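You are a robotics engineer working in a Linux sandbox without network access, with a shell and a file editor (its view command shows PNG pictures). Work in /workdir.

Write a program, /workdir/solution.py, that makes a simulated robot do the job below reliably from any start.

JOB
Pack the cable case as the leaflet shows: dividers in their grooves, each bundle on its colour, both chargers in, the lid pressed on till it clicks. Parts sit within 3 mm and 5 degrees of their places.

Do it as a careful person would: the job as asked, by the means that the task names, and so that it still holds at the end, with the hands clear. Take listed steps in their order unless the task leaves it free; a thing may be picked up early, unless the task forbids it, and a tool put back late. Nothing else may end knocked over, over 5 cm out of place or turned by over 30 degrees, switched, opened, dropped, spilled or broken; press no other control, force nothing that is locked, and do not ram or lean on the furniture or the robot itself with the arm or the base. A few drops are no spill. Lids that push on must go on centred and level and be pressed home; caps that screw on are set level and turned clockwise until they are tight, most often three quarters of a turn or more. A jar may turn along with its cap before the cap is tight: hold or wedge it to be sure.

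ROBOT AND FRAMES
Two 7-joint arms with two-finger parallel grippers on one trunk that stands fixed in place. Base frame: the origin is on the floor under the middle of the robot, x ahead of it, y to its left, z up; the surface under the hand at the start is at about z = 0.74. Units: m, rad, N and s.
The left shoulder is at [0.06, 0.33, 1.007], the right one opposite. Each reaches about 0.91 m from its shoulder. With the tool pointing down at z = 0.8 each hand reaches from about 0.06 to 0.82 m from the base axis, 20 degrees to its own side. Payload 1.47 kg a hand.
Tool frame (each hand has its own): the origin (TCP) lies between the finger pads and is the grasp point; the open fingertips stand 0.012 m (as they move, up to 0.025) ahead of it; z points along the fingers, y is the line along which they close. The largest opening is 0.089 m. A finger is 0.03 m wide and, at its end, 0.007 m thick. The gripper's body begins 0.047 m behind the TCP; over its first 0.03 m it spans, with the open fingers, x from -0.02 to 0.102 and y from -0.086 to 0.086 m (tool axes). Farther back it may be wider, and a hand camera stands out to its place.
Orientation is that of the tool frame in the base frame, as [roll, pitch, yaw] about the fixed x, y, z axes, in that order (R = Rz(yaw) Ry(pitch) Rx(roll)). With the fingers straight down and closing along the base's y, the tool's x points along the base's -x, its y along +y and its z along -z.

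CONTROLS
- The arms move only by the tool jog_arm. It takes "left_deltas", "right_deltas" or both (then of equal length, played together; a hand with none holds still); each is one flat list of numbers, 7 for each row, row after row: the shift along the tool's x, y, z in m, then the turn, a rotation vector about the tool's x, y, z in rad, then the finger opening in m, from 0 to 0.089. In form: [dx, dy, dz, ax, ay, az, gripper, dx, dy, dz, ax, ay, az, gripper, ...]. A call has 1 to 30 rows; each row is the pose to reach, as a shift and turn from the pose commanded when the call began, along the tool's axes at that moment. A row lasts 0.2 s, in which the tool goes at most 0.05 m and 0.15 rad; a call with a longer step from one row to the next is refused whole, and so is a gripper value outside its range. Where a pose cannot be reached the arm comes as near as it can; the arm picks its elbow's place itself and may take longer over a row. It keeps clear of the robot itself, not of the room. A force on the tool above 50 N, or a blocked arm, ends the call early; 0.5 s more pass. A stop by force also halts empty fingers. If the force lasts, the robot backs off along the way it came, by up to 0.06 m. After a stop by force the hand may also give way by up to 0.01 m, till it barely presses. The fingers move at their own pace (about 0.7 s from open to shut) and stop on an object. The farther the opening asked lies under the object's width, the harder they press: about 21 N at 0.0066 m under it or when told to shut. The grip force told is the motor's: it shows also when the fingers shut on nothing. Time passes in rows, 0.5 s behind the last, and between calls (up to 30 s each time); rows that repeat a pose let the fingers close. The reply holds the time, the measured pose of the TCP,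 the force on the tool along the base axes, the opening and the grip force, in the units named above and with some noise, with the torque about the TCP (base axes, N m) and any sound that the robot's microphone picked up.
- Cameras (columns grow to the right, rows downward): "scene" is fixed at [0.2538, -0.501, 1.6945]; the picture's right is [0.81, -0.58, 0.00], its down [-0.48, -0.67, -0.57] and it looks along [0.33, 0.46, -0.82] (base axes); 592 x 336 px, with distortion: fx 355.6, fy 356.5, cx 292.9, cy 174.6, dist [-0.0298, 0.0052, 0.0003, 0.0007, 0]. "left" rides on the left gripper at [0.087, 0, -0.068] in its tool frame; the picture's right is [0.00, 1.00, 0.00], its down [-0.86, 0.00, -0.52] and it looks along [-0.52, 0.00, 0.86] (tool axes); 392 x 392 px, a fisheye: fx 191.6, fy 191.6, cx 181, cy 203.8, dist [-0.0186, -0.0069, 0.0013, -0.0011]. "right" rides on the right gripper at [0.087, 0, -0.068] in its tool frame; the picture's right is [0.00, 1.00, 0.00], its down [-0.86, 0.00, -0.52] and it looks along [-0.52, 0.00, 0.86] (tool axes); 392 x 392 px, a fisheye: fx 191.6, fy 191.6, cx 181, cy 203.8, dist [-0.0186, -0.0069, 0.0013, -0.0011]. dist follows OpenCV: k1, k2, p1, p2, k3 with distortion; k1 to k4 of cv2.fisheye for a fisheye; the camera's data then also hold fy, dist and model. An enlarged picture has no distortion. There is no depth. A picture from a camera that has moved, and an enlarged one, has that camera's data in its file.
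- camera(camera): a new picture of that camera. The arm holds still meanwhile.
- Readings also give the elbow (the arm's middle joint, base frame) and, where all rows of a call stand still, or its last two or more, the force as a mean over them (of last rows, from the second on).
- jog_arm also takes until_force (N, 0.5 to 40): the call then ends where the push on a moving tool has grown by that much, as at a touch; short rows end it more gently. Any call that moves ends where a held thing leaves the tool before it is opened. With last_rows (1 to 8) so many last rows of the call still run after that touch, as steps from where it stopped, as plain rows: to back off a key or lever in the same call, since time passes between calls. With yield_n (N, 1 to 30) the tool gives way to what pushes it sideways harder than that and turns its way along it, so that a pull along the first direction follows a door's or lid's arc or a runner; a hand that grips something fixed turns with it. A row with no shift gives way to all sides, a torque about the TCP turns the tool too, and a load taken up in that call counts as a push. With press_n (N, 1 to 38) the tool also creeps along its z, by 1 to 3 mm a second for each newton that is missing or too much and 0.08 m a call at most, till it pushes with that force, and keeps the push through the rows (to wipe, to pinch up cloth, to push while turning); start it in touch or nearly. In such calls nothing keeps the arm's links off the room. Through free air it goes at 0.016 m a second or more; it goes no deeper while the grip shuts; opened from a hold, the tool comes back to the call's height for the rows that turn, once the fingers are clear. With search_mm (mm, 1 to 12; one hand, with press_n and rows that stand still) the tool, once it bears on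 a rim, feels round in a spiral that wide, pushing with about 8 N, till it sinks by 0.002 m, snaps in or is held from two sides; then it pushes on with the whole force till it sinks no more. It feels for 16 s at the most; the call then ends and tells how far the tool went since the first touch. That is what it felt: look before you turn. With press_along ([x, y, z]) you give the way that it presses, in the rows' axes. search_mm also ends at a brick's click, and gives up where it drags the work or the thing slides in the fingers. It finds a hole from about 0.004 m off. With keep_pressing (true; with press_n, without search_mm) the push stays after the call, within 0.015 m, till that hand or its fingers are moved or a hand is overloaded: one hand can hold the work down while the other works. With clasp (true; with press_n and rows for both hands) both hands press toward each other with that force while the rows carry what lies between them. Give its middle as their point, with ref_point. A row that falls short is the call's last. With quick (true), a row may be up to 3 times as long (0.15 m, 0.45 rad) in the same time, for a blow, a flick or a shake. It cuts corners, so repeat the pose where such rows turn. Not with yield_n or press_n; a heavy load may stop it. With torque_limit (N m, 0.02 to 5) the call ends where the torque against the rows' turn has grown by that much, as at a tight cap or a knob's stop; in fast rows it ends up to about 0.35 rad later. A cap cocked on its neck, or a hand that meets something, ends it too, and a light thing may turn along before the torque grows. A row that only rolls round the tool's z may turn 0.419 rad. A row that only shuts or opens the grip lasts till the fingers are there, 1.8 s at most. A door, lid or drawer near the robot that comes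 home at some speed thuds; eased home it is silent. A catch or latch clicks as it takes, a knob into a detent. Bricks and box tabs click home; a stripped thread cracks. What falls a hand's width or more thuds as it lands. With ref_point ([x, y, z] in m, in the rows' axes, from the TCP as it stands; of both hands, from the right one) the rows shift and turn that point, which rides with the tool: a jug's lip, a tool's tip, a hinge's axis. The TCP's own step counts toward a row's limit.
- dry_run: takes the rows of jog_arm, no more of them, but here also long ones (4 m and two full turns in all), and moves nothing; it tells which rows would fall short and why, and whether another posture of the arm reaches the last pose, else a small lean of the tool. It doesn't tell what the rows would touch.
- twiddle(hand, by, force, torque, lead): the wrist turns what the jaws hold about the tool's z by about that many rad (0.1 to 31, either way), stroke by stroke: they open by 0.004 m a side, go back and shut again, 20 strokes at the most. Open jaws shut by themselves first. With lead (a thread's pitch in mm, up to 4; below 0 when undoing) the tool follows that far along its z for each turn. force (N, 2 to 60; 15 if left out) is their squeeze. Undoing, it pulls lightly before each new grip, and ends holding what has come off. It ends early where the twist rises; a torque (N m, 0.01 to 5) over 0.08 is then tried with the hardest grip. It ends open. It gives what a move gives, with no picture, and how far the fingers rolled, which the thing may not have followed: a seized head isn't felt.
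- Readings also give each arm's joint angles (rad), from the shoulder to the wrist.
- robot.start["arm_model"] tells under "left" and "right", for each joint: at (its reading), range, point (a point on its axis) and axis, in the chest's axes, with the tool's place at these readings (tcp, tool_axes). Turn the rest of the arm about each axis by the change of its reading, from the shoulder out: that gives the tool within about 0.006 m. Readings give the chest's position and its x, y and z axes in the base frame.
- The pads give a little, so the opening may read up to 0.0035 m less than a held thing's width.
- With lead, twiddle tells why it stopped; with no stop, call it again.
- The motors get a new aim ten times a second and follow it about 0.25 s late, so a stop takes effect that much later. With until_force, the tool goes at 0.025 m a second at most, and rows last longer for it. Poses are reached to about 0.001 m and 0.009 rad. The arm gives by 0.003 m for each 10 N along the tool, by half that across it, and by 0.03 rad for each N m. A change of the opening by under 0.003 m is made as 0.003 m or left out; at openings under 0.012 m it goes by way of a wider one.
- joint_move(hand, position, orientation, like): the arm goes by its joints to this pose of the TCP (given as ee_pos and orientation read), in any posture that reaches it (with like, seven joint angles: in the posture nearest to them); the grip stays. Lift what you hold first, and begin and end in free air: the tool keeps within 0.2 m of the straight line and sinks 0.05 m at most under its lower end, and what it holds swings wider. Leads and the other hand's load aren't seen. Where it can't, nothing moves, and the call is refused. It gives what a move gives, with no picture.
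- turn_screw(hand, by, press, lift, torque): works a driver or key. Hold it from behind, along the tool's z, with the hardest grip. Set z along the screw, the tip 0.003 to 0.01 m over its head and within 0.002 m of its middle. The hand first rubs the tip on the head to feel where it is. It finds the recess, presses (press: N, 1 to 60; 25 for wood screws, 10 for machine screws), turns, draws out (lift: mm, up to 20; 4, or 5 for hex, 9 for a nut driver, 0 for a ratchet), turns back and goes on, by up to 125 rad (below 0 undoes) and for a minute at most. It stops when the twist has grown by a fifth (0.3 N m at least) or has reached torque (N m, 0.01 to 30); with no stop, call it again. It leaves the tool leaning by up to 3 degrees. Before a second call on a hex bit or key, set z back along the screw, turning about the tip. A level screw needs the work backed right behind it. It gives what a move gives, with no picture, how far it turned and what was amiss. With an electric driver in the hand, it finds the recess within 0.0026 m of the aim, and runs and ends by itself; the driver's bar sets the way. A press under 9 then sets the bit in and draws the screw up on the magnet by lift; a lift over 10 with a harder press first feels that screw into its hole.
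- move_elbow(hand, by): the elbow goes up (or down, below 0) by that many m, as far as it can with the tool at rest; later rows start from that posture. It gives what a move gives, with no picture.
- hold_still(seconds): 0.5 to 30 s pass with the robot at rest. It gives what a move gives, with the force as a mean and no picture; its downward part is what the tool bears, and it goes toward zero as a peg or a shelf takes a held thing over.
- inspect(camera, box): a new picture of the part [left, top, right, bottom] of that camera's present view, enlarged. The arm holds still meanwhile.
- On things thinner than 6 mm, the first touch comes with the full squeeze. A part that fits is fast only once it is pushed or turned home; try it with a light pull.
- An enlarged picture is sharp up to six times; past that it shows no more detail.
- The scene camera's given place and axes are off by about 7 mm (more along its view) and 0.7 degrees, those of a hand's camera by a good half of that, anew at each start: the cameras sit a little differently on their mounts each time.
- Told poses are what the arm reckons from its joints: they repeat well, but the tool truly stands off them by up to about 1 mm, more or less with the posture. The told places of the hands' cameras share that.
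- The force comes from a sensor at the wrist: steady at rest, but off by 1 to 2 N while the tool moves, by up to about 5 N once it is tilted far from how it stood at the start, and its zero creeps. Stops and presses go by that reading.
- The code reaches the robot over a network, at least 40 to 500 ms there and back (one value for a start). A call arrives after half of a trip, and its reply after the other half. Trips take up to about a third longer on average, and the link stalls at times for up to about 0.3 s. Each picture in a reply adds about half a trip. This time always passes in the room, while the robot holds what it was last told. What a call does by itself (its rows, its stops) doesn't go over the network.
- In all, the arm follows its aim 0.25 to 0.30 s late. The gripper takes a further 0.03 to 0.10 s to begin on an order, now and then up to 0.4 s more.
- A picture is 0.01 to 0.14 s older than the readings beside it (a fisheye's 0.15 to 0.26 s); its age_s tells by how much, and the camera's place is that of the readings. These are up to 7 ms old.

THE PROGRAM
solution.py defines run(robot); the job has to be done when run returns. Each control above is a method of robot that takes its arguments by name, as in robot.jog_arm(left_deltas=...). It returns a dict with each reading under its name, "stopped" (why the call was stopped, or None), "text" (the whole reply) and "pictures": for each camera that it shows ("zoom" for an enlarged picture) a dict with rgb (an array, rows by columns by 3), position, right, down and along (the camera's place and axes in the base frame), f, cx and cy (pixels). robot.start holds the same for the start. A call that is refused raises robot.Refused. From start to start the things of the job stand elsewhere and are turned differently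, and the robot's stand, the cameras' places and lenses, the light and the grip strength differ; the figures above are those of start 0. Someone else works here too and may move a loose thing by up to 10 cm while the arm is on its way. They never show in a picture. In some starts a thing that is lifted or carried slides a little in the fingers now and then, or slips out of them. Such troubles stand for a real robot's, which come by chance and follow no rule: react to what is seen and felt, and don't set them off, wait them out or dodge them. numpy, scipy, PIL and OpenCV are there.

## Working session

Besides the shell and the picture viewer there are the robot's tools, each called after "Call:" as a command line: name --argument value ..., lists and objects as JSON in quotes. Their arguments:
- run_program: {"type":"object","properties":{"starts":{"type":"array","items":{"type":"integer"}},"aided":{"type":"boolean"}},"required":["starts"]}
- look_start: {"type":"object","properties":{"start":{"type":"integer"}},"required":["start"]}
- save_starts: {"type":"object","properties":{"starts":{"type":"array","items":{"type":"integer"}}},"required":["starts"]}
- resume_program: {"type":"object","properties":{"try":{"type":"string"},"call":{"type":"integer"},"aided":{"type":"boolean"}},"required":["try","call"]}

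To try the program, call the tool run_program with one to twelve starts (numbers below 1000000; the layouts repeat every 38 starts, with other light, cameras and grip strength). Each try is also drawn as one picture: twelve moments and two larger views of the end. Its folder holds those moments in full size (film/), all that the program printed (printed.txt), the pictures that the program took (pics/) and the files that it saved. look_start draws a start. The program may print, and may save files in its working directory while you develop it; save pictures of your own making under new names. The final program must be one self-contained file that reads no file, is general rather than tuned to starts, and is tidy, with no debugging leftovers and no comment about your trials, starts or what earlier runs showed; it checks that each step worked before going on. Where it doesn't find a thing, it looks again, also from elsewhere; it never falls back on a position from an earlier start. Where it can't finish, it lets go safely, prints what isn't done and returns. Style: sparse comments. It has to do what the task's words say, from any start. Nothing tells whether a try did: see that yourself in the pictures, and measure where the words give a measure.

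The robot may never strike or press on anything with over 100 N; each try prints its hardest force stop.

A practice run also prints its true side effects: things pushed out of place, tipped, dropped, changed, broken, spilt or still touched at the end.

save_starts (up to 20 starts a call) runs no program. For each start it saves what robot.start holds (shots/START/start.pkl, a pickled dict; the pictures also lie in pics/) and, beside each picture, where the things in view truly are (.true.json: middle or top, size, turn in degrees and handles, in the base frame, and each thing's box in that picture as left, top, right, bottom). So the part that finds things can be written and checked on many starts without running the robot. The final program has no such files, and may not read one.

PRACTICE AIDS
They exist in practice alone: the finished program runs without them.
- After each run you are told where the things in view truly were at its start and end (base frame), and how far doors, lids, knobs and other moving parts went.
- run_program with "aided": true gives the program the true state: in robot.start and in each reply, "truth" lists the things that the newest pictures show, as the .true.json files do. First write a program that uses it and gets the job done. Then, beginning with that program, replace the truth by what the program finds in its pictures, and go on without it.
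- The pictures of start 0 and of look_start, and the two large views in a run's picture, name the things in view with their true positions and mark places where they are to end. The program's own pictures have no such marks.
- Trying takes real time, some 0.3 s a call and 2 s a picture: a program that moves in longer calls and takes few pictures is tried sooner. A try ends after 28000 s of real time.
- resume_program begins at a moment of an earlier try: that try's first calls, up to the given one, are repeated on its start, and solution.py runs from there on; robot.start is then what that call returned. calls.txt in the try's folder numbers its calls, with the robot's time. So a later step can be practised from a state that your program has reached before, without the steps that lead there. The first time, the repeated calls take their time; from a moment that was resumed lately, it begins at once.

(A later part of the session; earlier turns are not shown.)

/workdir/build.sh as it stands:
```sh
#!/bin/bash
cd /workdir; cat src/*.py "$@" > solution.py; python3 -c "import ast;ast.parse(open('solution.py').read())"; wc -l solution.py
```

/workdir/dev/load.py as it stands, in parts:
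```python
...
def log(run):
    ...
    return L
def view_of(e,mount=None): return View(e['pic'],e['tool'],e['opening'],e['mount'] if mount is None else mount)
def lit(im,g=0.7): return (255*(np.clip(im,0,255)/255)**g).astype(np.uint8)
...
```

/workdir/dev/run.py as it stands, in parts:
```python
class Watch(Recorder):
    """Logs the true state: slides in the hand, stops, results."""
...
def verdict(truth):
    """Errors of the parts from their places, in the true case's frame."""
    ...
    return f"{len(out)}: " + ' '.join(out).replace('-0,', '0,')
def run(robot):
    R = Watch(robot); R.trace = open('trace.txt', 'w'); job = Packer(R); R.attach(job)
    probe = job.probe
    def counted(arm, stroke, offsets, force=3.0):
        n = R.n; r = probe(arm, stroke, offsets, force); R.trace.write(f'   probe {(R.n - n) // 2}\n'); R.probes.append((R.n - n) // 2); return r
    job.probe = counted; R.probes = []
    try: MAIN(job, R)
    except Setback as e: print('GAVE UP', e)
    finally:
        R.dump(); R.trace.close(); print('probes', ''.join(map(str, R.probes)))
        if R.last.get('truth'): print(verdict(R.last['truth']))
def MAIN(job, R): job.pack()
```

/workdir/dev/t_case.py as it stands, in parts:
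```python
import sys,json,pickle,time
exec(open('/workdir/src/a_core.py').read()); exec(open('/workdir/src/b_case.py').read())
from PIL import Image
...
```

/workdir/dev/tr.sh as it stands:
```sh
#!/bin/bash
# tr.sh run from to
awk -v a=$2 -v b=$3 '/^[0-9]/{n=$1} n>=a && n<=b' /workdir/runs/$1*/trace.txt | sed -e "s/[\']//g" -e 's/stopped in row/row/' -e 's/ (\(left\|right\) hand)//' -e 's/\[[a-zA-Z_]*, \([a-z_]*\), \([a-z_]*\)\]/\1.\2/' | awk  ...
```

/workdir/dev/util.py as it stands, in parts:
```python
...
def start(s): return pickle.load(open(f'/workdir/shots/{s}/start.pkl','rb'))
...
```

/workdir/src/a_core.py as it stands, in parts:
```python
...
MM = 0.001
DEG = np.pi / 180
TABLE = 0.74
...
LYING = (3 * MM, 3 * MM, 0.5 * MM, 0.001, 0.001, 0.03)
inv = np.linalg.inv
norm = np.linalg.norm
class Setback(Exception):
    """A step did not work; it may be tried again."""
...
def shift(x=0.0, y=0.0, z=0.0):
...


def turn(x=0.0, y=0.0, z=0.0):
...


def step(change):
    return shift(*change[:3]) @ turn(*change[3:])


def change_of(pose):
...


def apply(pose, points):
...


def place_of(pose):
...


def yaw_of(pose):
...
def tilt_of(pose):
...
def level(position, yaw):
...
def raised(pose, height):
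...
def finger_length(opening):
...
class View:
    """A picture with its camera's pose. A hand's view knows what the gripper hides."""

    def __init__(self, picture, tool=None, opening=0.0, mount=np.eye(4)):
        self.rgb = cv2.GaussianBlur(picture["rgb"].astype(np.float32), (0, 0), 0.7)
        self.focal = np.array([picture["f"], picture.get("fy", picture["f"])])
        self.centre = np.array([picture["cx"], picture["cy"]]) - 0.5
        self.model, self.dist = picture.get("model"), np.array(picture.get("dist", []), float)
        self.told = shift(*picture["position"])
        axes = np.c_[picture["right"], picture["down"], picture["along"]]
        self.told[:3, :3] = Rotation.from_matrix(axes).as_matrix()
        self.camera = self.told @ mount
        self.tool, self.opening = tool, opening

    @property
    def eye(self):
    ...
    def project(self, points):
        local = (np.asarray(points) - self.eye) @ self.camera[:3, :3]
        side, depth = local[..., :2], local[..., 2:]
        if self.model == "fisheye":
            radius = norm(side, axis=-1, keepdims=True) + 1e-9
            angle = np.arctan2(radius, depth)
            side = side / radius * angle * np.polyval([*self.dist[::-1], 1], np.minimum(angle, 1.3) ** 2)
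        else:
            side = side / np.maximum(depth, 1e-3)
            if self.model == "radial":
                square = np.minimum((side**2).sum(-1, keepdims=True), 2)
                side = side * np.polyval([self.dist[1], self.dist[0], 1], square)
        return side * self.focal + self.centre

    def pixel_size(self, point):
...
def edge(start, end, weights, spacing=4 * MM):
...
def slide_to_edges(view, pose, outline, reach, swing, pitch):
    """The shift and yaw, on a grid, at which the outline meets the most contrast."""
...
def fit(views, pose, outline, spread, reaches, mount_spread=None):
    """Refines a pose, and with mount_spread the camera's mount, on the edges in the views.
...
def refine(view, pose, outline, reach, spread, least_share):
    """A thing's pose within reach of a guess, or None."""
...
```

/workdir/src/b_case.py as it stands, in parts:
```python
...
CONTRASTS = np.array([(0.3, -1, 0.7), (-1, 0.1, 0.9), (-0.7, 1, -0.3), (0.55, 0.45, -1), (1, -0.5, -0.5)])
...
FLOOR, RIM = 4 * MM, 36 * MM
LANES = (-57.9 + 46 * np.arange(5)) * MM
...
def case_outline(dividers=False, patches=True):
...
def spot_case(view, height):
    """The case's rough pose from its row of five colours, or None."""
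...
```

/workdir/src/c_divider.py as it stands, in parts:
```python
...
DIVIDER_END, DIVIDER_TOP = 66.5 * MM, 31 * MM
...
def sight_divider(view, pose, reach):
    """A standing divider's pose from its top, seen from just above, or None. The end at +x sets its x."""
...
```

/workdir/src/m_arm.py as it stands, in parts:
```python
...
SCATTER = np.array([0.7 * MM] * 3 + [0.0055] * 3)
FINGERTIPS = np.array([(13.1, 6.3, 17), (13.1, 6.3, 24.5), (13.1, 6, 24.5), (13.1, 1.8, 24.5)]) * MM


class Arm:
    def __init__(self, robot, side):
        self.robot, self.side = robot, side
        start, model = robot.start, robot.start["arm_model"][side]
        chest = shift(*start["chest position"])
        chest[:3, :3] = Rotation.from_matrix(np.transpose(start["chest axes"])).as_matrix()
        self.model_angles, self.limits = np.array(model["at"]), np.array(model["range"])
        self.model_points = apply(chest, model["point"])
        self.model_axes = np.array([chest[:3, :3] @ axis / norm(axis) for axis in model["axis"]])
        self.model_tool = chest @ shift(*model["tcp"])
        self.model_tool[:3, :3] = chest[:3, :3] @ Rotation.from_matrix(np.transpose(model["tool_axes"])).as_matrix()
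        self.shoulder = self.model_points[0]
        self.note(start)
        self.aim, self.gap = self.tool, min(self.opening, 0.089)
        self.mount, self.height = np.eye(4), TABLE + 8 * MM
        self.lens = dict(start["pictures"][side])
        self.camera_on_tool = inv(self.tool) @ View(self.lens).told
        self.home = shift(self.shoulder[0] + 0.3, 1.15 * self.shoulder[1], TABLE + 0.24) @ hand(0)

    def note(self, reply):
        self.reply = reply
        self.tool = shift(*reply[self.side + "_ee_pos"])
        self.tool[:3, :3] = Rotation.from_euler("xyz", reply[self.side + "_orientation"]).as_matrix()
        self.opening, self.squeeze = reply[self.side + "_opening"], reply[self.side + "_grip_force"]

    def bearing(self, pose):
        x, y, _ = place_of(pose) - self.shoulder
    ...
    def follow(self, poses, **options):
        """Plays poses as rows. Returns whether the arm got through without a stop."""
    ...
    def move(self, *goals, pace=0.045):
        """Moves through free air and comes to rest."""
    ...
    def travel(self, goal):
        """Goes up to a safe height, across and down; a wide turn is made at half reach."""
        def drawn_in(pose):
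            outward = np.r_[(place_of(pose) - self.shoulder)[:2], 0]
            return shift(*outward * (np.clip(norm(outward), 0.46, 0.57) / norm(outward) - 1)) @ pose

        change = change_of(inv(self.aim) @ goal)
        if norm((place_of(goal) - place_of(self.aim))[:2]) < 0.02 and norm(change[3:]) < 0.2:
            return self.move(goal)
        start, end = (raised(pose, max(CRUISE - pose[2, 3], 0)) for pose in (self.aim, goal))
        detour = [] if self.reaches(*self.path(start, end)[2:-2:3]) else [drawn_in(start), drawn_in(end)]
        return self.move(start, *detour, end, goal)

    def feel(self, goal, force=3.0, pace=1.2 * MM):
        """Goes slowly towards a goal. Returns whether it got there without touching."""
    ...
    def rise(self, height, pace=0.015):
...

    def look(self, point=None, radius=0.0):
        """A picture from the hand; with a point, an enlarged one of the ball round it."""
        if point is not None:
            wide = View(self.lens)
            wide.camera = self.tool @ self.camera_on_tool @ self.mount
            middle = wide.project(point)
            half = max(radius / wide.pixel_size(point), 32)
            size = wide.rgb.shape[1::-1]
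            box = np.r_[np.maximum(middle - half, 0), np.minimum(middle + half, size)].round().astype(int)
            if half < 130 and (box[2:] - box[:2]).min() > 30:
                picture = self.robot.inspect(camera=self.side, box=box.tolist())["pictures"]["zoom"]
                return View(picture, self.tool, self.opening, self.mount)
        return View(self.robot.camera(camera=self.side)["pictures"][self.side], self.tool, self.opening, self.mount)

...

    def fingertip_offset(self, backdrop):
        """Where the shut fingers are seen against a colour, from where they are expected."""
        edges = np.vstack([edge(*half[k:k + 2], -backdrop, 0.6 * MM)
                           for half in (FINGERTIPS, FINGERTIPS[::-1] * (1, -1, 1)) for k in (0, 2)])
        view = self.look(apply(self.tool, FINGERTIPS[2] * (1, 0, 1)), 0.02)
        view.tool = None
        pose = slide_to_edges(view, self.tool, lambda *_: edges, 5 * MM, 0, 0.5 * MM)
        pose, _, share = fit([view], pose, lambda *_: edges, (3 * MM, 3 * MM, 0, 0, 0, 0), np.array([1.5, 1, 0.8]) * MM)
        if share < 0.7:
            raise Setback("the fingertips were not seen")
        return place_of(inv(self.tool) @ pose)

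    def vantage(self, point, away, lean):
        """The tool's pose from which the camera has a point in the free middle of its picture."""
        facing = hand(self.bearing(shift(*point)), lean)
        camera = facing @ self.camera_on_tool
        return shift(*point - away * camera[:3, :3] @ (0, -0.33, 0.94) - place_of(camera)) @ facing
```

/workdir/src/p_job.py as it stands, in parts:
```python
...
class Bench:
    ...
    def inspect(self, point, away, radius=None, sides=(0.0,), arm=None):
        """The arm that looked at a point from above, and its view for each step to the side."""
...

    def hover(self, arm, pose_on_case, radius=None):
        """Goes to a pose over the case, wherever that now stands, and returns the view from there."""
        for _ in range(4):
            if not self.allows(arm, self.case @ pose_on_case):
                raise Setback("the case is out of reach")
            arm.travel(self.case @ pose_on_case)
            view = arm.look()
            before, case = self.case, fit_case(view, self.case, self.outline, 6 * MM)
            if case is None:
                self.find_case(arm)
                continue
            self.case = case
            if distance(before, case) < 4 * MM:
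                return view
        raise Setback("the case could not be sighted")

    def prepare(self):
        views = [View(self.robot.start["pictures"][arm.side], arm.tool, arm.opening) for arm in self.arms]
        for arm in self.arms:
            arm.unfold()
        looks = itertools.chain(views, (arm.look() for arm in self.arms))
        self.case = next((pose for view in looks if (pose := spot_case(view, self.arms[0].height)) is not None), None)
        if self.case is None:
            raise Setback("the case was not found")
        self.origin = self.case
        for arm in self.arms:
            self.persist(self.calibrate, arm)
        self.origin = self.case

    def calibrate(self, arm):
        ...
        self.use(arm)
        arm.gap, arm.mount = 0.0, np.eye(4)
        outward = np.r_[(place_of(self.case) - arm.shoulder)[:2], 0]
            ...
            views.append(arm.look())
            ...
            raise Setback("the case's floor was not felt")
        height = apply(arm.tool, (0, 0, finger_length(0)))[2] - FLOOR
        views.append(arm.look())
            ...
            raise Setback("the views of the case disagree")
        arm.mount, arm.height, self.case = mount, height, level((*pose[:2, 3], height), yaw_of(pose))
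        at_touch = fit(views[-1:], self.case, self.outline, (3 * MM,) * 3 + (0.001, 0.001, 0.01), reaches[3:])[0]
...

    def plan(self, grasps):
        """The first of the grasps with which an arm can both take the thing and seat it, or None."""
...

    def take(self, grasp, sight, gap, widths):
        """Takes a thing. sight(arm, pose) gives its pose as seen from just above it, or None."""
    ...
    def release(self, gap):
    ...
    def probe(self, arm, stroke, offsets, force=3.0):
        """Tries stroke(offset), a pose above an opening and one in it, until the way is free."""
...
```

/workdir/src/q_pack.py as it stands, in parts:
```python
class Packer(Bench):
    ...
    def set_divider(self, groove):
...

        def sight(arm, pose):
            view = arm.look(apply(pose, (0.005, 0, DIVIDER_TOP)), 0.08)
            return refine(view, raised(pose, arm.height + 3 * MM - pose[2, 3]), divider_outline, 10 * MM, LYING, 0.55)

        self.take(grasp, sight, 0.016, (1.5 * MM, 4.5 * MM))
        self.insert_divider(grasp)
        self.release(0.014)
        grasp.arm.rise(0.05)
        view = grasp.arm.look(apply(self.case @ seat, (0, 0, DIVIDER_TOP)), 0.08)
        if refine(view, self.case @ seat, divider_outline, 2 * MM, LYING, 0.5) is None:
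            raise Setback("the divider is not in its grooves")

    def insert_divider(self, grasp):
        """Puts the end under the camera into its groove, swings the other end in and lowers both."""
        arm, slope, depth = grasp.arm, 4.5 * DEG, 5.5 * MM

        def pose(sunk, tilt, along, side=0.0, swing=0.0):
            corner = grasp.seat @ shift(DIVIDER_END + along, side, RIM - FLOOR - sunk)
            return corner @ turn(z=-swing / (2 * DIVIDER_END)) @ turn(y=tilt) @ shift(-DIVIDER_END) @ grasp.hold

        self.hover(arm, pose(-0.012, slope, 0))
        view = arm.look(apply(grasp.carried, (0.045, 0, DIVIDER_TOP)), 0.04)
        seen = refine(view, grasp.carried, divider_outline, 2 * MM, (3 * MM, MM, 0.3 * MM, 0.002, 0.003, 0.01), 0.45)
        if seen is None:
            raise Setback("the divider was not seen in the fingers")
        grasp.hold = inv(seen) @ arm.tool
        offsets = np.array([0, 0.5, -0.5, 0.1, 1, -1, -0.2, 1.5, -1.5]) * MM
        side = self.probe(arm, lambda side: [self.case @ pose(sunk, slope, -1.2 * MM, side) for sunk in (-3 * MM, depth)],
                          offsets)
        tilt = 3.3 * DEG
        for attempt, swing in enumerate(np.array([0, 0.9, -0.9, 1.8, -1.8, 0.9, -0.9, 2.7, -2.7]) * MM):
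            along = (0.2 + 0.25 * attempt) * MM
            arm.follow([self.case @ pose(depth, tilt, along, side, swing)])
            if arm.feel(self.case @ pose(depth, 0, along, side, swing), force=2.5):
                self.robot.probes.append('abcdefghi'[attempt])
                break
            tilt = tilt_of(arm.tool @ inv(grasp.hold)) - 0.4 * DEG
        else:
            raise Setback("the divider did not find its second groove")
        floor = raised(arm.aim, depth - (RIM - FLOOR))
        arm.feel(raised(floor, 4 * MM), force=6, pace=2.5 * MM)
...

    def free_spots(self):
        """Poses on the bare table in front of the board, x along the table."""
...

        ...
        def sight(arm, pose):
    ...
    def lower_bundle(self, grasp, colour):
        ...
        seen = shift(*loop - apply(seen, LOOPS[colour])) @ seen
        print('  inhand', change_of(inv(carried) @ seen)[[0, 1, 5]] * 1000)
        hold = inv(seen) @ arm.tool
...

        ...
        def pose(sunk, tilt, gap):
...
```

View /tmp/a.png

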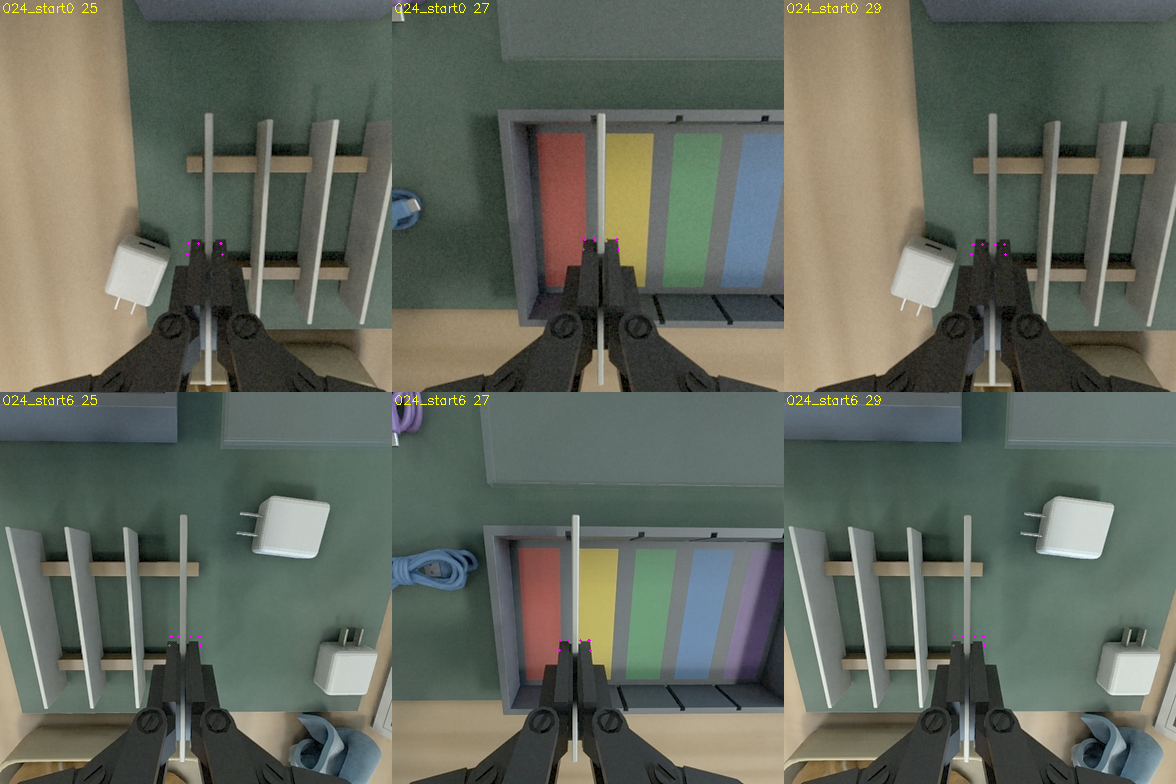

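```bash
cd /workdir && cat > /tmp/t1.py <<'E'
exec(open('/workdir/dev/load.py').read())
for r in ('024_start0','024_start6','023_start5','023_start14'):
    L=log(r)
    for side in ('left','right'):
        E=[e for e in L if e['side']==side]
        D=np.array([np.array(e['pic']['position'])-e['tool'][:3,3] for e in E]); Rs=np.array([e['tool'][:3,:3] for e in E])
        A=np.concatenate([Rs,np.tile(np.eye(3),(len(E),1,1))],2).reshape(-1,6)
        x=np.linalg.lstsq(A,D.ravel(),rcond=None)[0]; res=(D.ravel()-A@x).reshape(-1,3)
        x0=np.linalg.lstsq(A[:,:3],D.ravel(),rcond=None)[0]; res0=(D.ravel()-A[:,:3]@x0).reshape(-1,3)
        print(r,side,len(E),'tool',x[:3]*1000,'base',x[3:]*1000,'res',res.std(0)*1000,'res0',res0.std(0)*1000)
L=log('024_start0')
for e in L: print(e['n'],e['side'],(e['tool'][:3,3]*1000).round(0), round(np.degrees(yaw_of(e['tool']))),(np.array(e['pic']['position'])-apply(e['tool'],(0.087,0,-0.068)))*1000, apply(inv(e['tool']),e['pic']['position'])*1000)
E
python3 /tmp/t1.py
```

```text
024_start0 left 7 tool [ 86.55  -0.03 -81.1 ] base [  0.54  -0.41 -13.64] res [0.12 0.16 0.13] res0 [0.21 0.32 0.13]
024_start0 right 24 tool [ 86.71   0.05 -68.02] base [-0.18  1.99 -0.36] res [0.21 0.14 0.21] res0 [0.84 0.56 0.24]
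024_start6 left 7 tool [  86.5    -0.05 -140.97] base [ -0.78   0.05 -73.54] res [0.11 0.12 0.08] res0 [0.35 0.25 0.08]
024_start6 right 24 tool [ 86.61   0.04 -67.89] base [ 0.63 -1.73 -0.26] res [0.15 0.17 0.14] res0 [0.82 0.47 0.2 ]
023_start5 left 37 tool [ 86.54   0.02 -67.97] base [ 0.54 -0.3  -0.44] res [0.17 0.25 0.19] res0 [0.26 0.29 0.24]
023_start5 right 27 tool [ 86.56  -0.08 -68.  ] base [ 0.21  1.54 -0.3 ] res [0.18 0.15 0.21] res0 [0.64 0.47 0.23]
023_start14 left 7 tool [ 86.65  -0.   -60.31] base [-0.27  0.48  7.1 ] res [0.09 0.11 0.14] res0 [0.16 0.25 0.14]
023_start14 right 25 tool [ 86.66  -0.13 -67.96] base [-1.3  -1.3  -0.29] res [0.21 0.17 0.19] res0 [0.76 0.58 0.21]
4 left [592.  56. 897.] -35 [ 0.22  0.02 -0.51] [ 87.17  -0.14 -67.49]
7 left [546. -10. 898.] -149 [ 0.81 -0.32 -0.43] [ 86.47  -0.69 -67.58]
10 left [546. -10. 898.] -35 [ 0.4   0.16 -0.7 ] [ 87.24  -0.36 -67.3 ]
13 left [546. -10. 898.] 80 [ 0.42 -0.85 -0.5 ] [ 86.24   0.56 -67.5 ]
15 left [500. -76. 898.] -35 [ 0.07 -0.14 -0.53] [ 87.14   0.08 -67.47]
19 left [539.  66. 776.] -1 [ 0.23 -0.62 -0.35] [ 87.24   0.62 -67.65]
21 left [539.  66. 806.] -1 [ 0.07 -0.49 -0.73] [ 87.08   0.49 -67.27]
24 right [500.  57. 898.] 33 [ 0.06  1.93 -0.37] [ 88.1   -1.58 -67.62]
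27 right [544. -10. 898.] -81 [-0.43  2.46 -0.43] [ 84.5    0.04 -67.57]
30 right [544. -10. 898.] 34 [-0.34  1.97 -0.27] [ 87.8   -1.83 -67.72]
33 right [544. -10. 898.] 148 [ 0.24  1.92 -0.3 ] [ 87.81   1.76 -67.69]
36 right [589. -76. 898.] 34 [-0.81  1.72 -0.46] [ 87.27  -1.88 -67.53]
40 right [535.  73. 776.] 0 [-0.4  1.8 -0.3] [ 86.6  -1.8 -67.7]
42 right [535.  72. 807.] 0 [-0.4  1.8 -0.4] [ 86.6  -1.8 -67.6]
44 right [ 526. -287.  933.] 5 [-0.52  1.66 -0.51] [ 86.54  -1.7  -67.57]
46 right [ 510. -302.  871.] 90 [-0.16  1.72 -0.34] [ 88.57  -0.16 -67.21]
47 right [ 510. -302.  871.] 90 [-0.06  1.72 -0.24] [ 88.6   -0.06 -67.31]
49 right [ 510. -301.  831.] 90 [ 0.06  1.68 -0.11] [ 88.6    0.05 -67.45]
50 right [ 510. -301.  831.] 90 [ 0.06  1.58 -0.01] [ 88.52   0.05 -67.58]
52 right [ 513. -301.  811.] 90 [-0.34  1.78 -0.51] [ 88.59  -0.35 -67.04]
53 right [ 513. -301.  811.] 90 [-0.34  1.68 -0.61] [ 88.46  -0.35 -66.97]
55 right [ 513. -300.  791.] 90 [-0.44  1.58 -0.41] [ 88.42  -0.45 -67.19]
56 right [ 513. -300.  791.] 90 [-0.54  1.58 -0.31] [ 88.44  -0.55 -67.29]
58 right [ 512. -300.  791.] 90 [-0.06  1.58 -0.11] [ 88.5   -0.07 -67.48]
59 right [ 512. -300.  791.] 90 [-0.06  1.58 -0.11] [ 88.5   -0.07 -67.48]
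61 right [ 513. -301.  836.] 90 [-0.24  1.58 -0.71] [ 88.34  -0.25 -66.9 ]
62 right [ 513. -301.  836.] 90 [-0.24  1.68 -0.81] [ 88.41  -0.25 -66.78]
64 right [535.  88. 838.] 0 [-0.35  2.01 -0.81] [ 86.44  -2.01 -67.3 ]
65 right [535.  88. 838.] 0 [-0.35  2.11 -0.61] [ 86.49  -2.11 -67.49]
67 right [ 512. -300.  836.] 90 [ 0.05  1.98 -0.41] [ 88.81   0.05 -67.09]
68 right [ 512. -300.  836.] 90 [ 0.15  1.88 -0.21] [ 88.76   0.15 -67.31]
```

```bash
cd /workdir && python3 - <<'E'
import re
s=open('src/a_core.py').read()
s=s.replace('''    """A picture with its camera's pose. A hand's view knows what the gripper hides."""

    def __init__(self, picture, tool=None, opening=0.0, mount=np.eye(4)):''','''    """A picture from a hand's camera, which rides at mount on the tool."""

    def __init__(self, picture, tool, opening, mount):''')
s=s.replace('''        self.told = shift(*picture["position"])
        axes = np.c_[picture["right"], picture["down"], picture["along"]]
        self.told[:3, :3] = Rotation.from_matrix(axes).as_matrix()
        self.camera = self.told @ mount
        self.tool, self.opening = tool, opening
''','''        self.camera, self.tool, self.opening = tool @ mount, tool, opening
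''')
s=s.replace('''            side = side / np.maximum(depth, 1e-3)
            if self.model == "radial":
                square = np.minimum((side**2).sum(-1, keepdims=True), 2)
                side = side * np.polyval([self.dist[1], self.dist[0], 1], square)
''','''            side = side / np.maximum(depth, 1e-3)
''')
open('src/a_core.py','w').write(s)
E
cat > /tmp/t1.py <<'E'
exec(open('/workdir/dev/load.py').read())
for r in ('024_start0','023_start5','023_start14'):
    L=log(r)
    for side in ('left','right'):
        E=[e for e in L if e['side']==side]
        Rs=[e['tool'][:3,:3].T@np.c_[e['pic']['right'],e['pic']['down'],e['pic']['along']] for e in E]
        Rr=Rotation.from_matrix(np.array(Rs)); m=Rr.mean(); print(r,side,m.as_matrix().T.ravel()*1000,(m.inv()*Rr).as_rotvec().std(0)*1000)
print({k:v for k,v in L[0]['pic'].items() if k!='rgb'}); print({k:v for k,v in L[6]['pic'].items() if k!='rgb'})
E
python3 /tmp/t1.py
```

```text
024_start0 left [  -0.18 1000.     -0.14 -855.54   -0.23 -517.74 -517.74    0.02  855.54] [1.24 0.9  0.4 ]
024_start0 right [   0.16 1000.      0.9  -855.81    0.6  -517.3  -517.3    -0.69  855.81] [1.08 0.72 0.72]
023_start5 left [   0.25 1000.      0.67 -855.84    0.56 -517.25 -517.25   -0.44  855.84] [0.67 0.65 1.13]
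023_start5 right [   0.68 1000.      0.48 -855.96    0.83 -517.04 -517.04   -0.06  855.96] [0.85 0.63 0.57]
023_start14 left [   1.51 1000.      0.36 -855.67    1.48 -517.52 -517.52    0.48  855.67] [0.99 0.86 0.82]
023_start14 right [   1.21 1000.      0.78 -855.54    1.44 -517.73 -517.73   -0.04  855.55] [0.92 0.67 0.55]
{'position': array([0.66, 0.13, 0.97]), 'right': array([-0.43, -0.9 , -0.  ]), 'down': array([-0.77,  0.37,  0.52]), 'along': array([-0.47,  0.22, -0.86]), 'f': 191.6, 'cx': 181.0, 'cy': 203.8, 'fy': 191.6, 'dist': array([-0.02, -0.01,  0.  , -0.  ]), 'model': 'fisheye', 'age_s': 0.212}
{'position': array([0.62, 0.16, 0.87]), 'right': array([ 0.03, -1.  , -0.  ]), 'down': array([-0.86, -0.02,  0.52]), 'along': array([-0.52, -0.01, -0.86]), 'f': 1131.4, 'cx': 177.2, 'cy': 77.2, 'age_s': 0.228}
```

```bash
cd /workdir && python3 - <<'E'
s=open('src/m_arm.py').read()
s=s.replace('''        self.mount, self.height = np.eye(4), TABLE + 8 * MM
        self.lens = dict(start["pictures"][side])
        self.camera_on_tool = inv(self.tool) @ View(self.lens).told
''','''        self.picture = start["pictures"][side]
        camera = frame(self.picture["position"], [self.picture[axis] for axis in ("right", "down", "along")])
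        self.mount = self.told_mount = inv(self.tool) @ camera
        self.height = TABLE + 8 * MM
''')
s=s.replace('''        chest = shift(*start["chest position"])
        chest[:3, :3] = Rotation.from_matrix(np.transpose(start["chest axes"])).as_matrix()
''','''        chest = frame(start["chest position"], start["chest axes"])
''')
s=s.replace('''        self.model_tool = chest @ shift(*model["tcp"])
        self.model_tool[:3, :3] = chest[:3, :3] @ Rotation.from_matrix(np.transpose(model["tool_axes"])).as_matrix()
''','''        self.model_tool = chest @ frame(model["tcp"], model["tool_axes"])
''')
a=s.index('    def look(self'); b=s.index('    def fingertip_offset')
s=s[:a]+'''    def view(self, picture):
        return View(picture, self.tool, self.opening, self.mount)

    def look(self, point=None, radius=0.0):
        """A picture from the hand; with a point, an enlarged one of the ball round it."""
        if point is not None:
            wide = self.view(self.picture)
            middle = wide.project(point)
            half = max(radius / wide.pixel_size(point), 32)
            size = wide.rgb.shape[1::-1]
            box = np.r_[np.maximum(middle - half, 0), np.minimum(middle + half, size)].round().astype(int)
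            if half < 130 and (box[2:] - box[:2]).min() > 30:
                return self.view(self.robot.inspect(camera=self.side, box=box.tolist())["pictures"]["zoom"])
        return self.view(self.robot.camera(camera=self.side)["pictures"][self.side])

'''+s[b:]
s=s.replace("camera = facing @ self.camera_on_tool","camera = facing @ self.mount")
open('src/m_arm.py','w').write(s)
s=open('src/a_core.py').read()
s=s.replace('''def step(change):''','''def frame(origin, axes):
    pose = shift(*origin)
    pose[:3, :3] = Rotation.from_matrix(np.transpose(axes)).as_matrix()
    return pose


def step(change):''')
open('src/a_core.py','w').write(s)
s=open('dev/load.py').read()
s=s.replace('''def view_of(e,mount=None): return View(e['pic'],e['tool'],e['opening'],e['mount'] if mount is None else mount)''','''NOMINAL=frame((0.08655,0,-0.068),[(0,1,0),(-0.8557,0,-0.5174),(-0.5174,0,0.8557)])
def view_of(e,mount=None):
    m=e['mount'] if mount is None else mount
    return View(e['pic'],e['tool'],e['opening'],m if norm(m[:3,3])>0.05 else NOMINAL@m)''')
open('dev/load.py','w').write(s)
E
cat > /tmp/t1.py <<'E'
exec(open('/workdir/dev/load.py').read())
def tips(view,backdrop):
    tool=view.tool
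    edges = np.vstack([edge(*half[k:k + 2], -backdrop, 0.6 * MM) for half in (FINGERTIPS, FINGERTIPS[::-1] * (1, -1, 1)) for k in (0, 2)])
    view.tool = None
    pose = slide_to_edges(view, tool, lambda *_: edges, 5 * MM, 0, 0.5 * MM)
    pose, _, share = fit([view], pose, lambda *_: edges, (3 * MM, 3 * MM, 0, 0, 0, 0), np.array([1.5, 1, 0.8]) * MM)
    return place_of(inv(tool) @ pose)*1000,share
for r in ('024_start0','024_start6','023_start0','023_start5','023_start6','023_start14'):
    L=log(r)
    for side in ('left','right'):
        E=[e for e in L if e['side']==side][:7]
        views=[view_of(e,NOMINAL) for e in E[:6]]
        h=apply(E[5]['tool'],(0,0,0.025))[2]-FLOOR
        o=case_outline()
        pose=spot_case(views[2],h); pose=slide_to_edges(views[2],pose,o,14*MM,0.07,2*MM)
        reaches=np.array([9, 7, 5, 3, 2, 1.5, 1, 1]) * MM
        pose,mount,share=fit(views,pose,o,(10 * MM, 10 * MM, 0.2 * MM, 0.001, 0.001, 0.03),reaches,(5 * MM,) * 3 + (0.008,) * 3)
        case=level((*pose[:2,3],h),yaw_of(pose))
        at=fit(views[-1:],case,o,(3 * MM,) * 3 + (0.001, 0.001, 0.01), reaches[3:])[0]
        M=shift(z=at[2,3]-h)@NOMINAL@mount
        col=np.abs(LANES-apply(inv(case),place_of(E[5]['tool']))[1]).argmin()
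        print(r,side,round(h,4),change_of(mount)*1000,round(share,2),'touch',(place_of(at)-place_of(case))*1000,'tips',*tips(view_of(E[6],M),CONTRASTS[col]+0.15))
E
python3 /tmp/t1.py
```

```text
024_start0 left 0.747 [-1.15  1.29  8.9  -0.05  0.39 -1.7 ] 0.86 touch [-0.06  0.08  0.67] tips [ 1.17 -0.04  0.  ] 1.0
024_start0 right 0.7474 [-0.43  0.65 -5.78 -2.34 -2.48 -4.54] 0.85 touch [ 0.1  -0.22  0.52] tips [1.   0.18 0.  ] 1.0
024_start6 left 0.7473 [ 5.22  2.45  3.09  6.47 -6.48  8.65] 0.79 touch [-0.02  0.02  0.53] tips [ 1.4  -0.41  0.  ] 1.0
024_start6 right 0.7473 [-0.94  1.09  3.35 -2.79 12.21 -0.42] 0.86 touch [-0.15 -0.22  0.21] tips [1.35 0.08 0.  ] 1.0
023_start0 left 0.7471 [-1.36  1.18  8.85 -1.1   1.8  -0.78] 0.84 touch [-0.04 -0.24  0.96] tips [ 1.38 -0.12  0.  ] 1.0
023_start0 right 0.7476 [-0.26  0.75 -5.77 -1.29 -3.75 -4.02] 0.85 touch [-0.1  -0.15  0.41] tips [1.04 0.13 0.  ] 1.0
023_start5 left 0.7471 [-1.17 -5.34 -5.76  1.13 -2.88 -2.52] 0.78 touch [0.06 0.14 0.68] tips [ 1.04 -0.61  0.  ] 1.0
023_start5 right 0.7474 [ 3.09  0.05  6.14  4.25 -4.38 -2.9 ] 0.85 touch [-0.06 -0.3   0.73] tips [ 1.43 -0.02  0.  ] 1.0
023_start6 left 0.7473 [ 5.05  2.59  3.08  6.71 -5.3   7.79] 0.79 touch [-0.02 -0.02  0.59] tips [ 1.3  -0.44  0.  ] 1.0
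023_start6 right 0.7473 [-1.16  1.61  3.43 -0.45 13.37 -1.75] 0.86 touch [-0.09 -0.15  0.41] tips [ 1.24 -0.    0.  ] 1.0
023_start14 left 0.747 [-2.73  2.64 -7.23  1.82 -0.41 11.1 ] 0.83 touch [-0.06 -0.08  0.24] tips [ 1.14 -0.02  0.  ] 0.9736842105263158
023_start14 right 0.7473 [  0.74  -1.71  -0.56   2.9  -11.95   1.57] 0.77 touch [-0.88 -0.13  0.18] tips [0.99 0.28 0.  ] 1.0
```

```bash
cd /workdir && dev/tr.sh 023_start5 46 100; grep -n "" runs/023_start5/printed.txt | head -30
```

```text
47 t97.7 take.move right [ -31.5 -290.6 69.2] F[0.3, -0.2, 0.1] op0.016 g0.1 
48 t100.6 take.feel right [ -31.7 -290.6 44.4] F[0.2, -0.2, 0.0] op0.016 g0.2 
49 t101.6 take.grip right [ -32.5 -290.6 43.4] F[-2.7, -0.3, 0.7] op0.0029 g24.8 
50 t103.7 take.move right [ -31.7 -290.1 89. ] F[0.0, -0.4, -0.2] op0.0029 g24.8 | divider [ 3.3 -0. 26.1] yaw -90.0 tilt 0
51 t108.3 travel.move right [ -8. 103. 95.1] F[0.1, -0.4, 0.1] op0.0029 g24.8 | divider [ 3.9 0. 26.7] yaw 180.0 tilt 4
54 t110.2 probe.move right [ -6.6 102.8 85.8] F[0.1, -0.5, 0.1] op0.0029 g24.7 | divider [ 3.6 -0.1 26.3] yaw 180.0 tilt 4
55 t112.5 probe.feel right [ -6.7 102.7 76.9] F[-0.1, -0.6, -0.1] op0.0029 g24.8 | divider [ 3.7 -0.1 26.4] yaw 180.0 tilt 4 | probe 1
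56 t113.3 set_divider.insert_divider right [ -6.3 102.7 76.3] F[-0.1, -0.3, -0.1] op0.0029 g25.0 | divider [ 3.9 -0.1 26. ] yaw 180.0 tilt 3
57 t115.0 insert_divider.feel right [ -8.5 102.9 71.6] F[0.2, -0.4, -0.1] op0.0029 g24.6 | divider [ 3.5 -0. 26.8] yaw 180.0 tilt 0
58 t117.4 insert_divider.feel right [ -8.7 102.6 48.9] F[0.5, 0.3, -0.4] op0.0029 g25.0 | divider [ 3.9 -0.3 26.2] yaw 180.0 tilt 0
59 t119.3 insert_divider.feel right [ -8.1 102.6 44.3] F[-0.7, -1.0, 3.3] op0.0029 g25.3 | divider [ 3.2 -0.3 26.4] yaw 180.0 tilt 0
60 t120.3 release.grip right [ -8.3 102.9 42.2] F[0.3, -0.2, 0.0] op0.014 g0.0 | divider [ 3.9 -0. 24.4] yaw 180.0 tilt 0
61 t122.2 rise.move right [ -8.9 102.8 92.3] F[0.1, -0.5, -0.2] op0.014 g0.1 
63 t125.8 travel.move right [ -16.3 -277.6 185.8] F[0.0, -0.3, 0.0] op0.0 g22.2 
65 t130.6 travel.move right [ 3. -290.2 84.1] F[-0.1, -0.2, -0.1] op0.016 g0.1 
67 t131.9 take.move right [ 4.6 -290.9 69. ] F[-0.1, -0.4, 0.0] op0.016 g0.0 
68 t134.8 take.feel right [ 4.6 -290.1 43.9] F[0.2, -0.5, -0.2] op0.016 g0.1 
69 t135.8 take.grip right [ 4. -290.4 43.5] F[-2.1, -0.4, -0.1] op0.0029 g25.0 
70 t137.9 take.move right [ 4.8 -290.6 88.9] F[-0.2, -0.3, -0.1] op0.0029 g24.9 | divider [ 3.8 0.5 26.2] yaw -90.0 tilt 0
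71 t142.5 travel.move right [-7.3 57.3 94.5] F[0.3, -0.5, -0.1] op0.0029 g24.8 | divider [ 3. 0.5 25.9] yaw 180.0 tilt 4
74 t144.4 probe.move right [-5.7 56.9 85.7] F[0.2, -0.4, 0.0] op0.0029 g24.6 | divider [ 3. 0.1 26.1] yaw 180.0 tilt 4
75 t146.6 probe.feel right [-5.6 57.2 77.5] F[0.0, -0.7, -0.1] op0.0029 g24.6 | divider [ 2.9 0.4 25.9] yaw 180.0 tilt 4 | probe 1
76 t147.5 set_divider.insert_divider right [-6.2 57.4 76.4] F[-0.9, -0.8, 0.4] op0.0029 g25.0 | divider [ 3.1 0.6 25.9] yaw 180.0 tilt 3
77 t149.1 insert_divider.feel right [-8.1 56.7 71.4] F[0.1, -0.5, 0.0] op0.0029 g25.4 | divider [ 3.4 -0.1 26.6] yaw 180.0 tilt 0
78 t151.6 insert_divider.feel right [-7.8 56.8 49.2] F[0.1, -0.6, -0.2] op0.0029 g24.8 | divider [ 3.1 0. 26.3] yaw 180.0 tilt 0
79 t153.5 insert_divider.feel right [-7.5 56.9 44.6] F[-0.6, -0.6, 3.2] op0.0029 g25.4 | divider [ 3.7 0.2 26.9] yaw 180.0 tilt 0
80 t154.5 release.grip right [-8. 56.4 42.3] F[-0.1, -0.3, 0.0] op0.014 g0.1 | divider [ 4.8 -0.4 24.8] yaw 180.0 tilt 0
81 t156.4 rise.move right [-7.8 56.8 92.1] F[0.0, -0.7, 0.0] op0.014 g0.2 
83 t159.8 travel.move right [ -16.7 -277.8 185.9] F[0.1, -0.5, 0.0] op0.0 g22.9 
85 t164.7 travel.move right [ 38.7 -290.6 83.7] F[-0.1, -0.4, -0.1] op0.016 g0.0 
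87 t165.9 take.move right [ 41. -291. 68.6] F[0.0, -0.4, 0.0] op0.016 g0.1 
88 t168.8 take.feel right [ 40.4 -291. 43.7] F[-0.1, -0.6, 0.1] op0.016 g0.0 
89 t169.8 take.grip right [ 39.9 -291.1 43.6] F[-1.6, -0.6, 0.2] op0.0029 g24.4 
90 t171.9 take.move right [ 40.9 -291.1 89.5] F[-0.1, -0.4, -0.2] op0.0029 g25.3 | divider [ 4.1 0.2 25.9] yaw -90.0 tilt 0
91 t176.6 travel.move right [-7.5 10.6 94.1] F[0.1, -0.5, 0.0] op0.0029 g24.3 | divider [ 4. 0.3 26.7] yaw 180.0 tilt 4
94 t178.4 probe.move right [-7.1 9.9 85.7] F[0.1, -0.5, 0.0] op0.0029 g24.9 | divider [ 4.3 -0.4 26.3] yaw 180.0 tilt 4
95 t180.7 probe.feel right [-7. 10.6 77.8] F[-0.1, -0.6, 0.0] op0.0029 g25.2 | divider [ 4.1 0.3 26.4] yaw 180.0 tilt 4 | probe 1
96 t181.5 set_divider.insert_divider right [-6.5 9.8 75.5] F[-0.6, -0.5, -0.1] op0.0029 g25.0 | divider [ 4.3 -0.4 26.3] yaw 180.0 tilt 3
97 t183.2 insert_divider.feel right [-9.1 11.2 71.2] F[0.0, -0.4, -0.2] op0.0029 g25.2 | divider [ 4.2 -0.2 26.6] yaw 180.0 tilt 0
98 t185.6 insert_divider.feel right [-8.8 10.8 48.9] F[0.0, -0.4, -0.2] op0.0029 g25.3 | divider [ 4. 0.4 26.3] yaw 180.0 tilt 0
99 t187.5 insert_divider.feel right [-8.3 10.4 44.3] F[-0.9, -1.1, 3.8] op0.0029 g25.4 | divider [ 3.5 0. 26.5] yaw 180.0 tilt 0
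100 t189.0 release.grip right [-8.4 10.4 44.3] F[0.1, -0.6, 0.0] op0.014 g0.1 | divider [ 3.6 0. 26.6] yaw 180.0 tilt 0
1:cal 0.7471 0.4 [ 0.97 -0.3   0.  ] 0.77
2:cal 0.7474 0.2 [ 1.05 -1.36  0.  ] 0.86
3:  inhand [-0.19  0.16  1.73]
4:  inhand [-0.59 -0.11 -4.14]
5:  inhand [-0.46 -0.44 -9.12]
6:  inhand [-1.19 -0.23 -5.37]
7:  # 220 stopped in row 4 (left hand): the arm was blocked (forearm on something outside); the comm
8:lay_bundle: the left arm was stopped in row 4 (left hand): the arm was blocked (forearm on something outside); the commanded pose is now the measured one
9:  # 227 stopped in row 5 (left hand): the arm was blocked (forearm on something outside); the comm
10:lay_bundle: the left arm was stopped in row 5 (left hand): the arm was blocked (forearm on something outside); the commanded pose is now the measured one
11:  # 234 stopped in row 5 (left hand): the arm was blocked (forearm on something outside); the comm
12:lay_bundle: the left arm was stopped in row 5 (left hand): the arm was blocked (forearm on something outside); the commanded pose is now the measured one
13:  # 237 stopped in row 2 (left hand): the arm was blocked; the commanded pose is now the measured 
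14:lay_bundle: the left arm was stopped in row 2 (left hand): the arm was blocked; the commanded pose is now the measured one
15:GAVE UP the left arm was stopped in row 2 (left hand): the arm was blocked; the commanded pose is now the measured one
16:probes 1a1a1a1b1111
17:no case
```

```bash
cd /workdir && python3 - <<'E'
s=open('src/m_arm.py').read()
s=s.replace('''FINGERTIPS = np.array([(13.1, 6.3, 17), (13.1, 6.3, 24.5), (13.1, 6, 24.5), (13.1, 1.8, 24.5)]) * MM
''','')
a=s.index('    def fingertip_offset'); b=s.index('    def vantage')
s=s[:a]+s[b:]
s=s.replace('''        self.opening, self.squeeze = reply[self.side + "_opening"], reply[self.side + "_grip_force"]
''','''        self.opening, self.squeeze = reply[self.side + "_opening"], reply[self.side + "_grip_force"]
        self.angles, self.support = reply[self.side + "_joint angles"], reply[self.side + "_force"][2]
''')
s=s.replace('''        change = change_of(inv(self.aim) @ goal)
        if norm((place_of(goal) - place_of(self.aim))[:2]) < 0.02 and norm(change[3:]) < 0.2:
            return self.move(goal)
''','''        change = change_of(inv(self.aim) @ goal)
        if norm((place_of(goal) - place_of(self.aim))[:2]) < 0.02 and norm(change[3:]) < 0.2:
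            return self.move(goal)
        if abs(self.angles[2]) > 0.3:
            self.note(self.robot.move_elbow(hand=self.side, by=0.2))
''')
open('src/m_arm.py','w').write(s)

s=open('src/p_job.py').read()
s=s.replace('''views = [View(self.robot.start["pictures"][arm.side], arm.tool, arm.opening) for arm in self.arms]''','''views = [arm.view(arm.picture) for arm in self.arms]''')
s=s.replace("arm.gap, arm.mount = 0.0, np.eye(4)","arm.gap, arm.mount = 0.0, arm.told_mount")
s=s.replace("height = apply(arm.tool, (0, 0, finger_length(0)))[2] - FLOOR","height = apply(arm.tool, (0, 0, finger_length(0) - 0.6 * MM))[2] - FLOOR")
a=s.index("        arm.mount, arm.height, self.case = mount"); b=s.index("    def plan(")
s=s[:a]+'''        arm.mount, arm.height, self.case = arm.mount @ mount, height, level((*pose[:2, 3], height), yaw_of(pose))

'''+s[b:]
s=s.replace("def hover(self, arm, pose_on_case, radius=None):","def hover(self, arm, pose_on_case):")
open('src/p_job.py','w').write(s)

s=open('src/q_pack.py').read()
a=s.index("        def sight(arm, pose):"); b=s.index("    def free_spots")
s=s[:a]+'''        def sight(arm, pose):
            view = arm.look(apply(pose, (0.03, 0, DIVIDER_TOP)), 0.06)
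            return sight_divider(view, raised(pose, arm.height + 3 * MM - pose[2, 3]), 10 * MM)

        self.take(grasp, sight, 0.016, (1.5 * MM, 4.5 * MM))
        self.insert_divider(grasp)
        self.release(0.014)
        grasp.arm.rise(0.05)
        view = grasp.arm.look(apply(self.case @ seat, (0, 0, DIVIDER_TOP)), 0.08)
        if refine(view, self.case @ seat, divider_outline, 2 * MM, LYING, 0.5) is None:
            raise Setback("the divider is not in its grooves")

    def insert_divider(self, grasp):
        """Puts the end under the camera into its groove, swings the other end in and lowers both."""
        arm, slope, depth = grasp.arm, 4.5 * DEG, 5.5 * MM

        def pose(sunk, tilt, along, side=0.0, swing=0.0):
            corner = self.case @ grasp.seat @ shift(DIVIDER_END + along, side, RIM - FLOOR - sunk)
            return corner @ turn(z=-swing / (2 * DIVIDER_END)) @ turn(y=tilt) @ shift(-DIVIDER_END) @ grasp.hold

        self.hover(arm, inv(self.case) @ pose(-0.012, slope, 0))
        view = arm.look(apply(grasp.carried, (0.045, 0, DIVIDER_TOP)), 0.04)
        if (seen := sight_divider(view, grasp.carried, 8 * MM)) is None:
            raise Setback("the divider was not seen in the fingers")
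        seen = fit([view], seen, divider_outline, (0.2 * MM, MM, 0, 0.002, 0, 0.01), np.array([1.5, 1, 0.8]) * MM)[0]
        note('div', change_of(inv(grasp.carried) @ seen)[[0, 1, 5]] * 1000)
        grasp.hold, unloaded = inv(seen) @ arm.tool, arm.support
        side = self.probe(arm, lambda side: [pose(sunk, slope, -1.2 * MM, side) for sunk in (-3 * MM, depth)],
                          np.array([0, 0.5, -0.5, 0.1, 1, -1, -0.2, 1.5, -1.5]) * MM)
        tilt = 3.3 * DEG
        for attempt, swing in enumerate(np.array([0, 0.9, -0.9, 1.8, -1.8, 0.9, -0.9, 2.7, -2.7]) * MM):
            along = min(0.2 + 0.25 * attempt, 1.2) * MM
            arm.follow([pose(depth, tilt, along, side, swing)])
            if arm.support < unloaded + 2 and arm.feel(pose(depth, 0, along, side, swing), force=2.5):
                if arm.support < unloaded + 1.2:
                    self.robot.probes.append('abcdefghi'[attempt])
                    break
            tilt = tilt_of(arm.aim @ inv(grasp.hold)) + (arm.support - unloaded - 2.5) * 0.15 * DEG
        else:
            raise Setback("the divider did not find its second groove")
        floor = raised(arm.aim, depth - (RIM - FLOOR))
        arm.feel(raised(floor, 4 * MM), force=6, pace=2.5 * MM)
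        arm.feel(raised(floor, -3 * MM), force=6)
        if arm.tool[2, 3] > floor[2, 3] + 2.2 * MM:
            raise Setback("the divider stuck in its grooves")

'''+s[b:]
s=s.replace("print('  inhand', ","note('bundle', ")
open('src/q_pack.py','w').write(s)
s=open('dev/run.py').read()
s=s.replace("def run(robot):\n    R = Watch(robot);","def note(*a): W.trace.write('   note ' + ' '.join(map(str, a)) + '\\n')\ndef run(robot):\n    global W\n    W = R = Watch(robot);")
s=s.replace("        if R.last.get('truth'): print(verdict(R.last['truth']))","        if R.last.get('truth'): print(verdict(R.r.camera(camera='scene')['truth']))")
open('dev/run.py','w').write(s)
E
./build.sh dev/rec.py dev/run.py
```

```text
1384 solution.py
```

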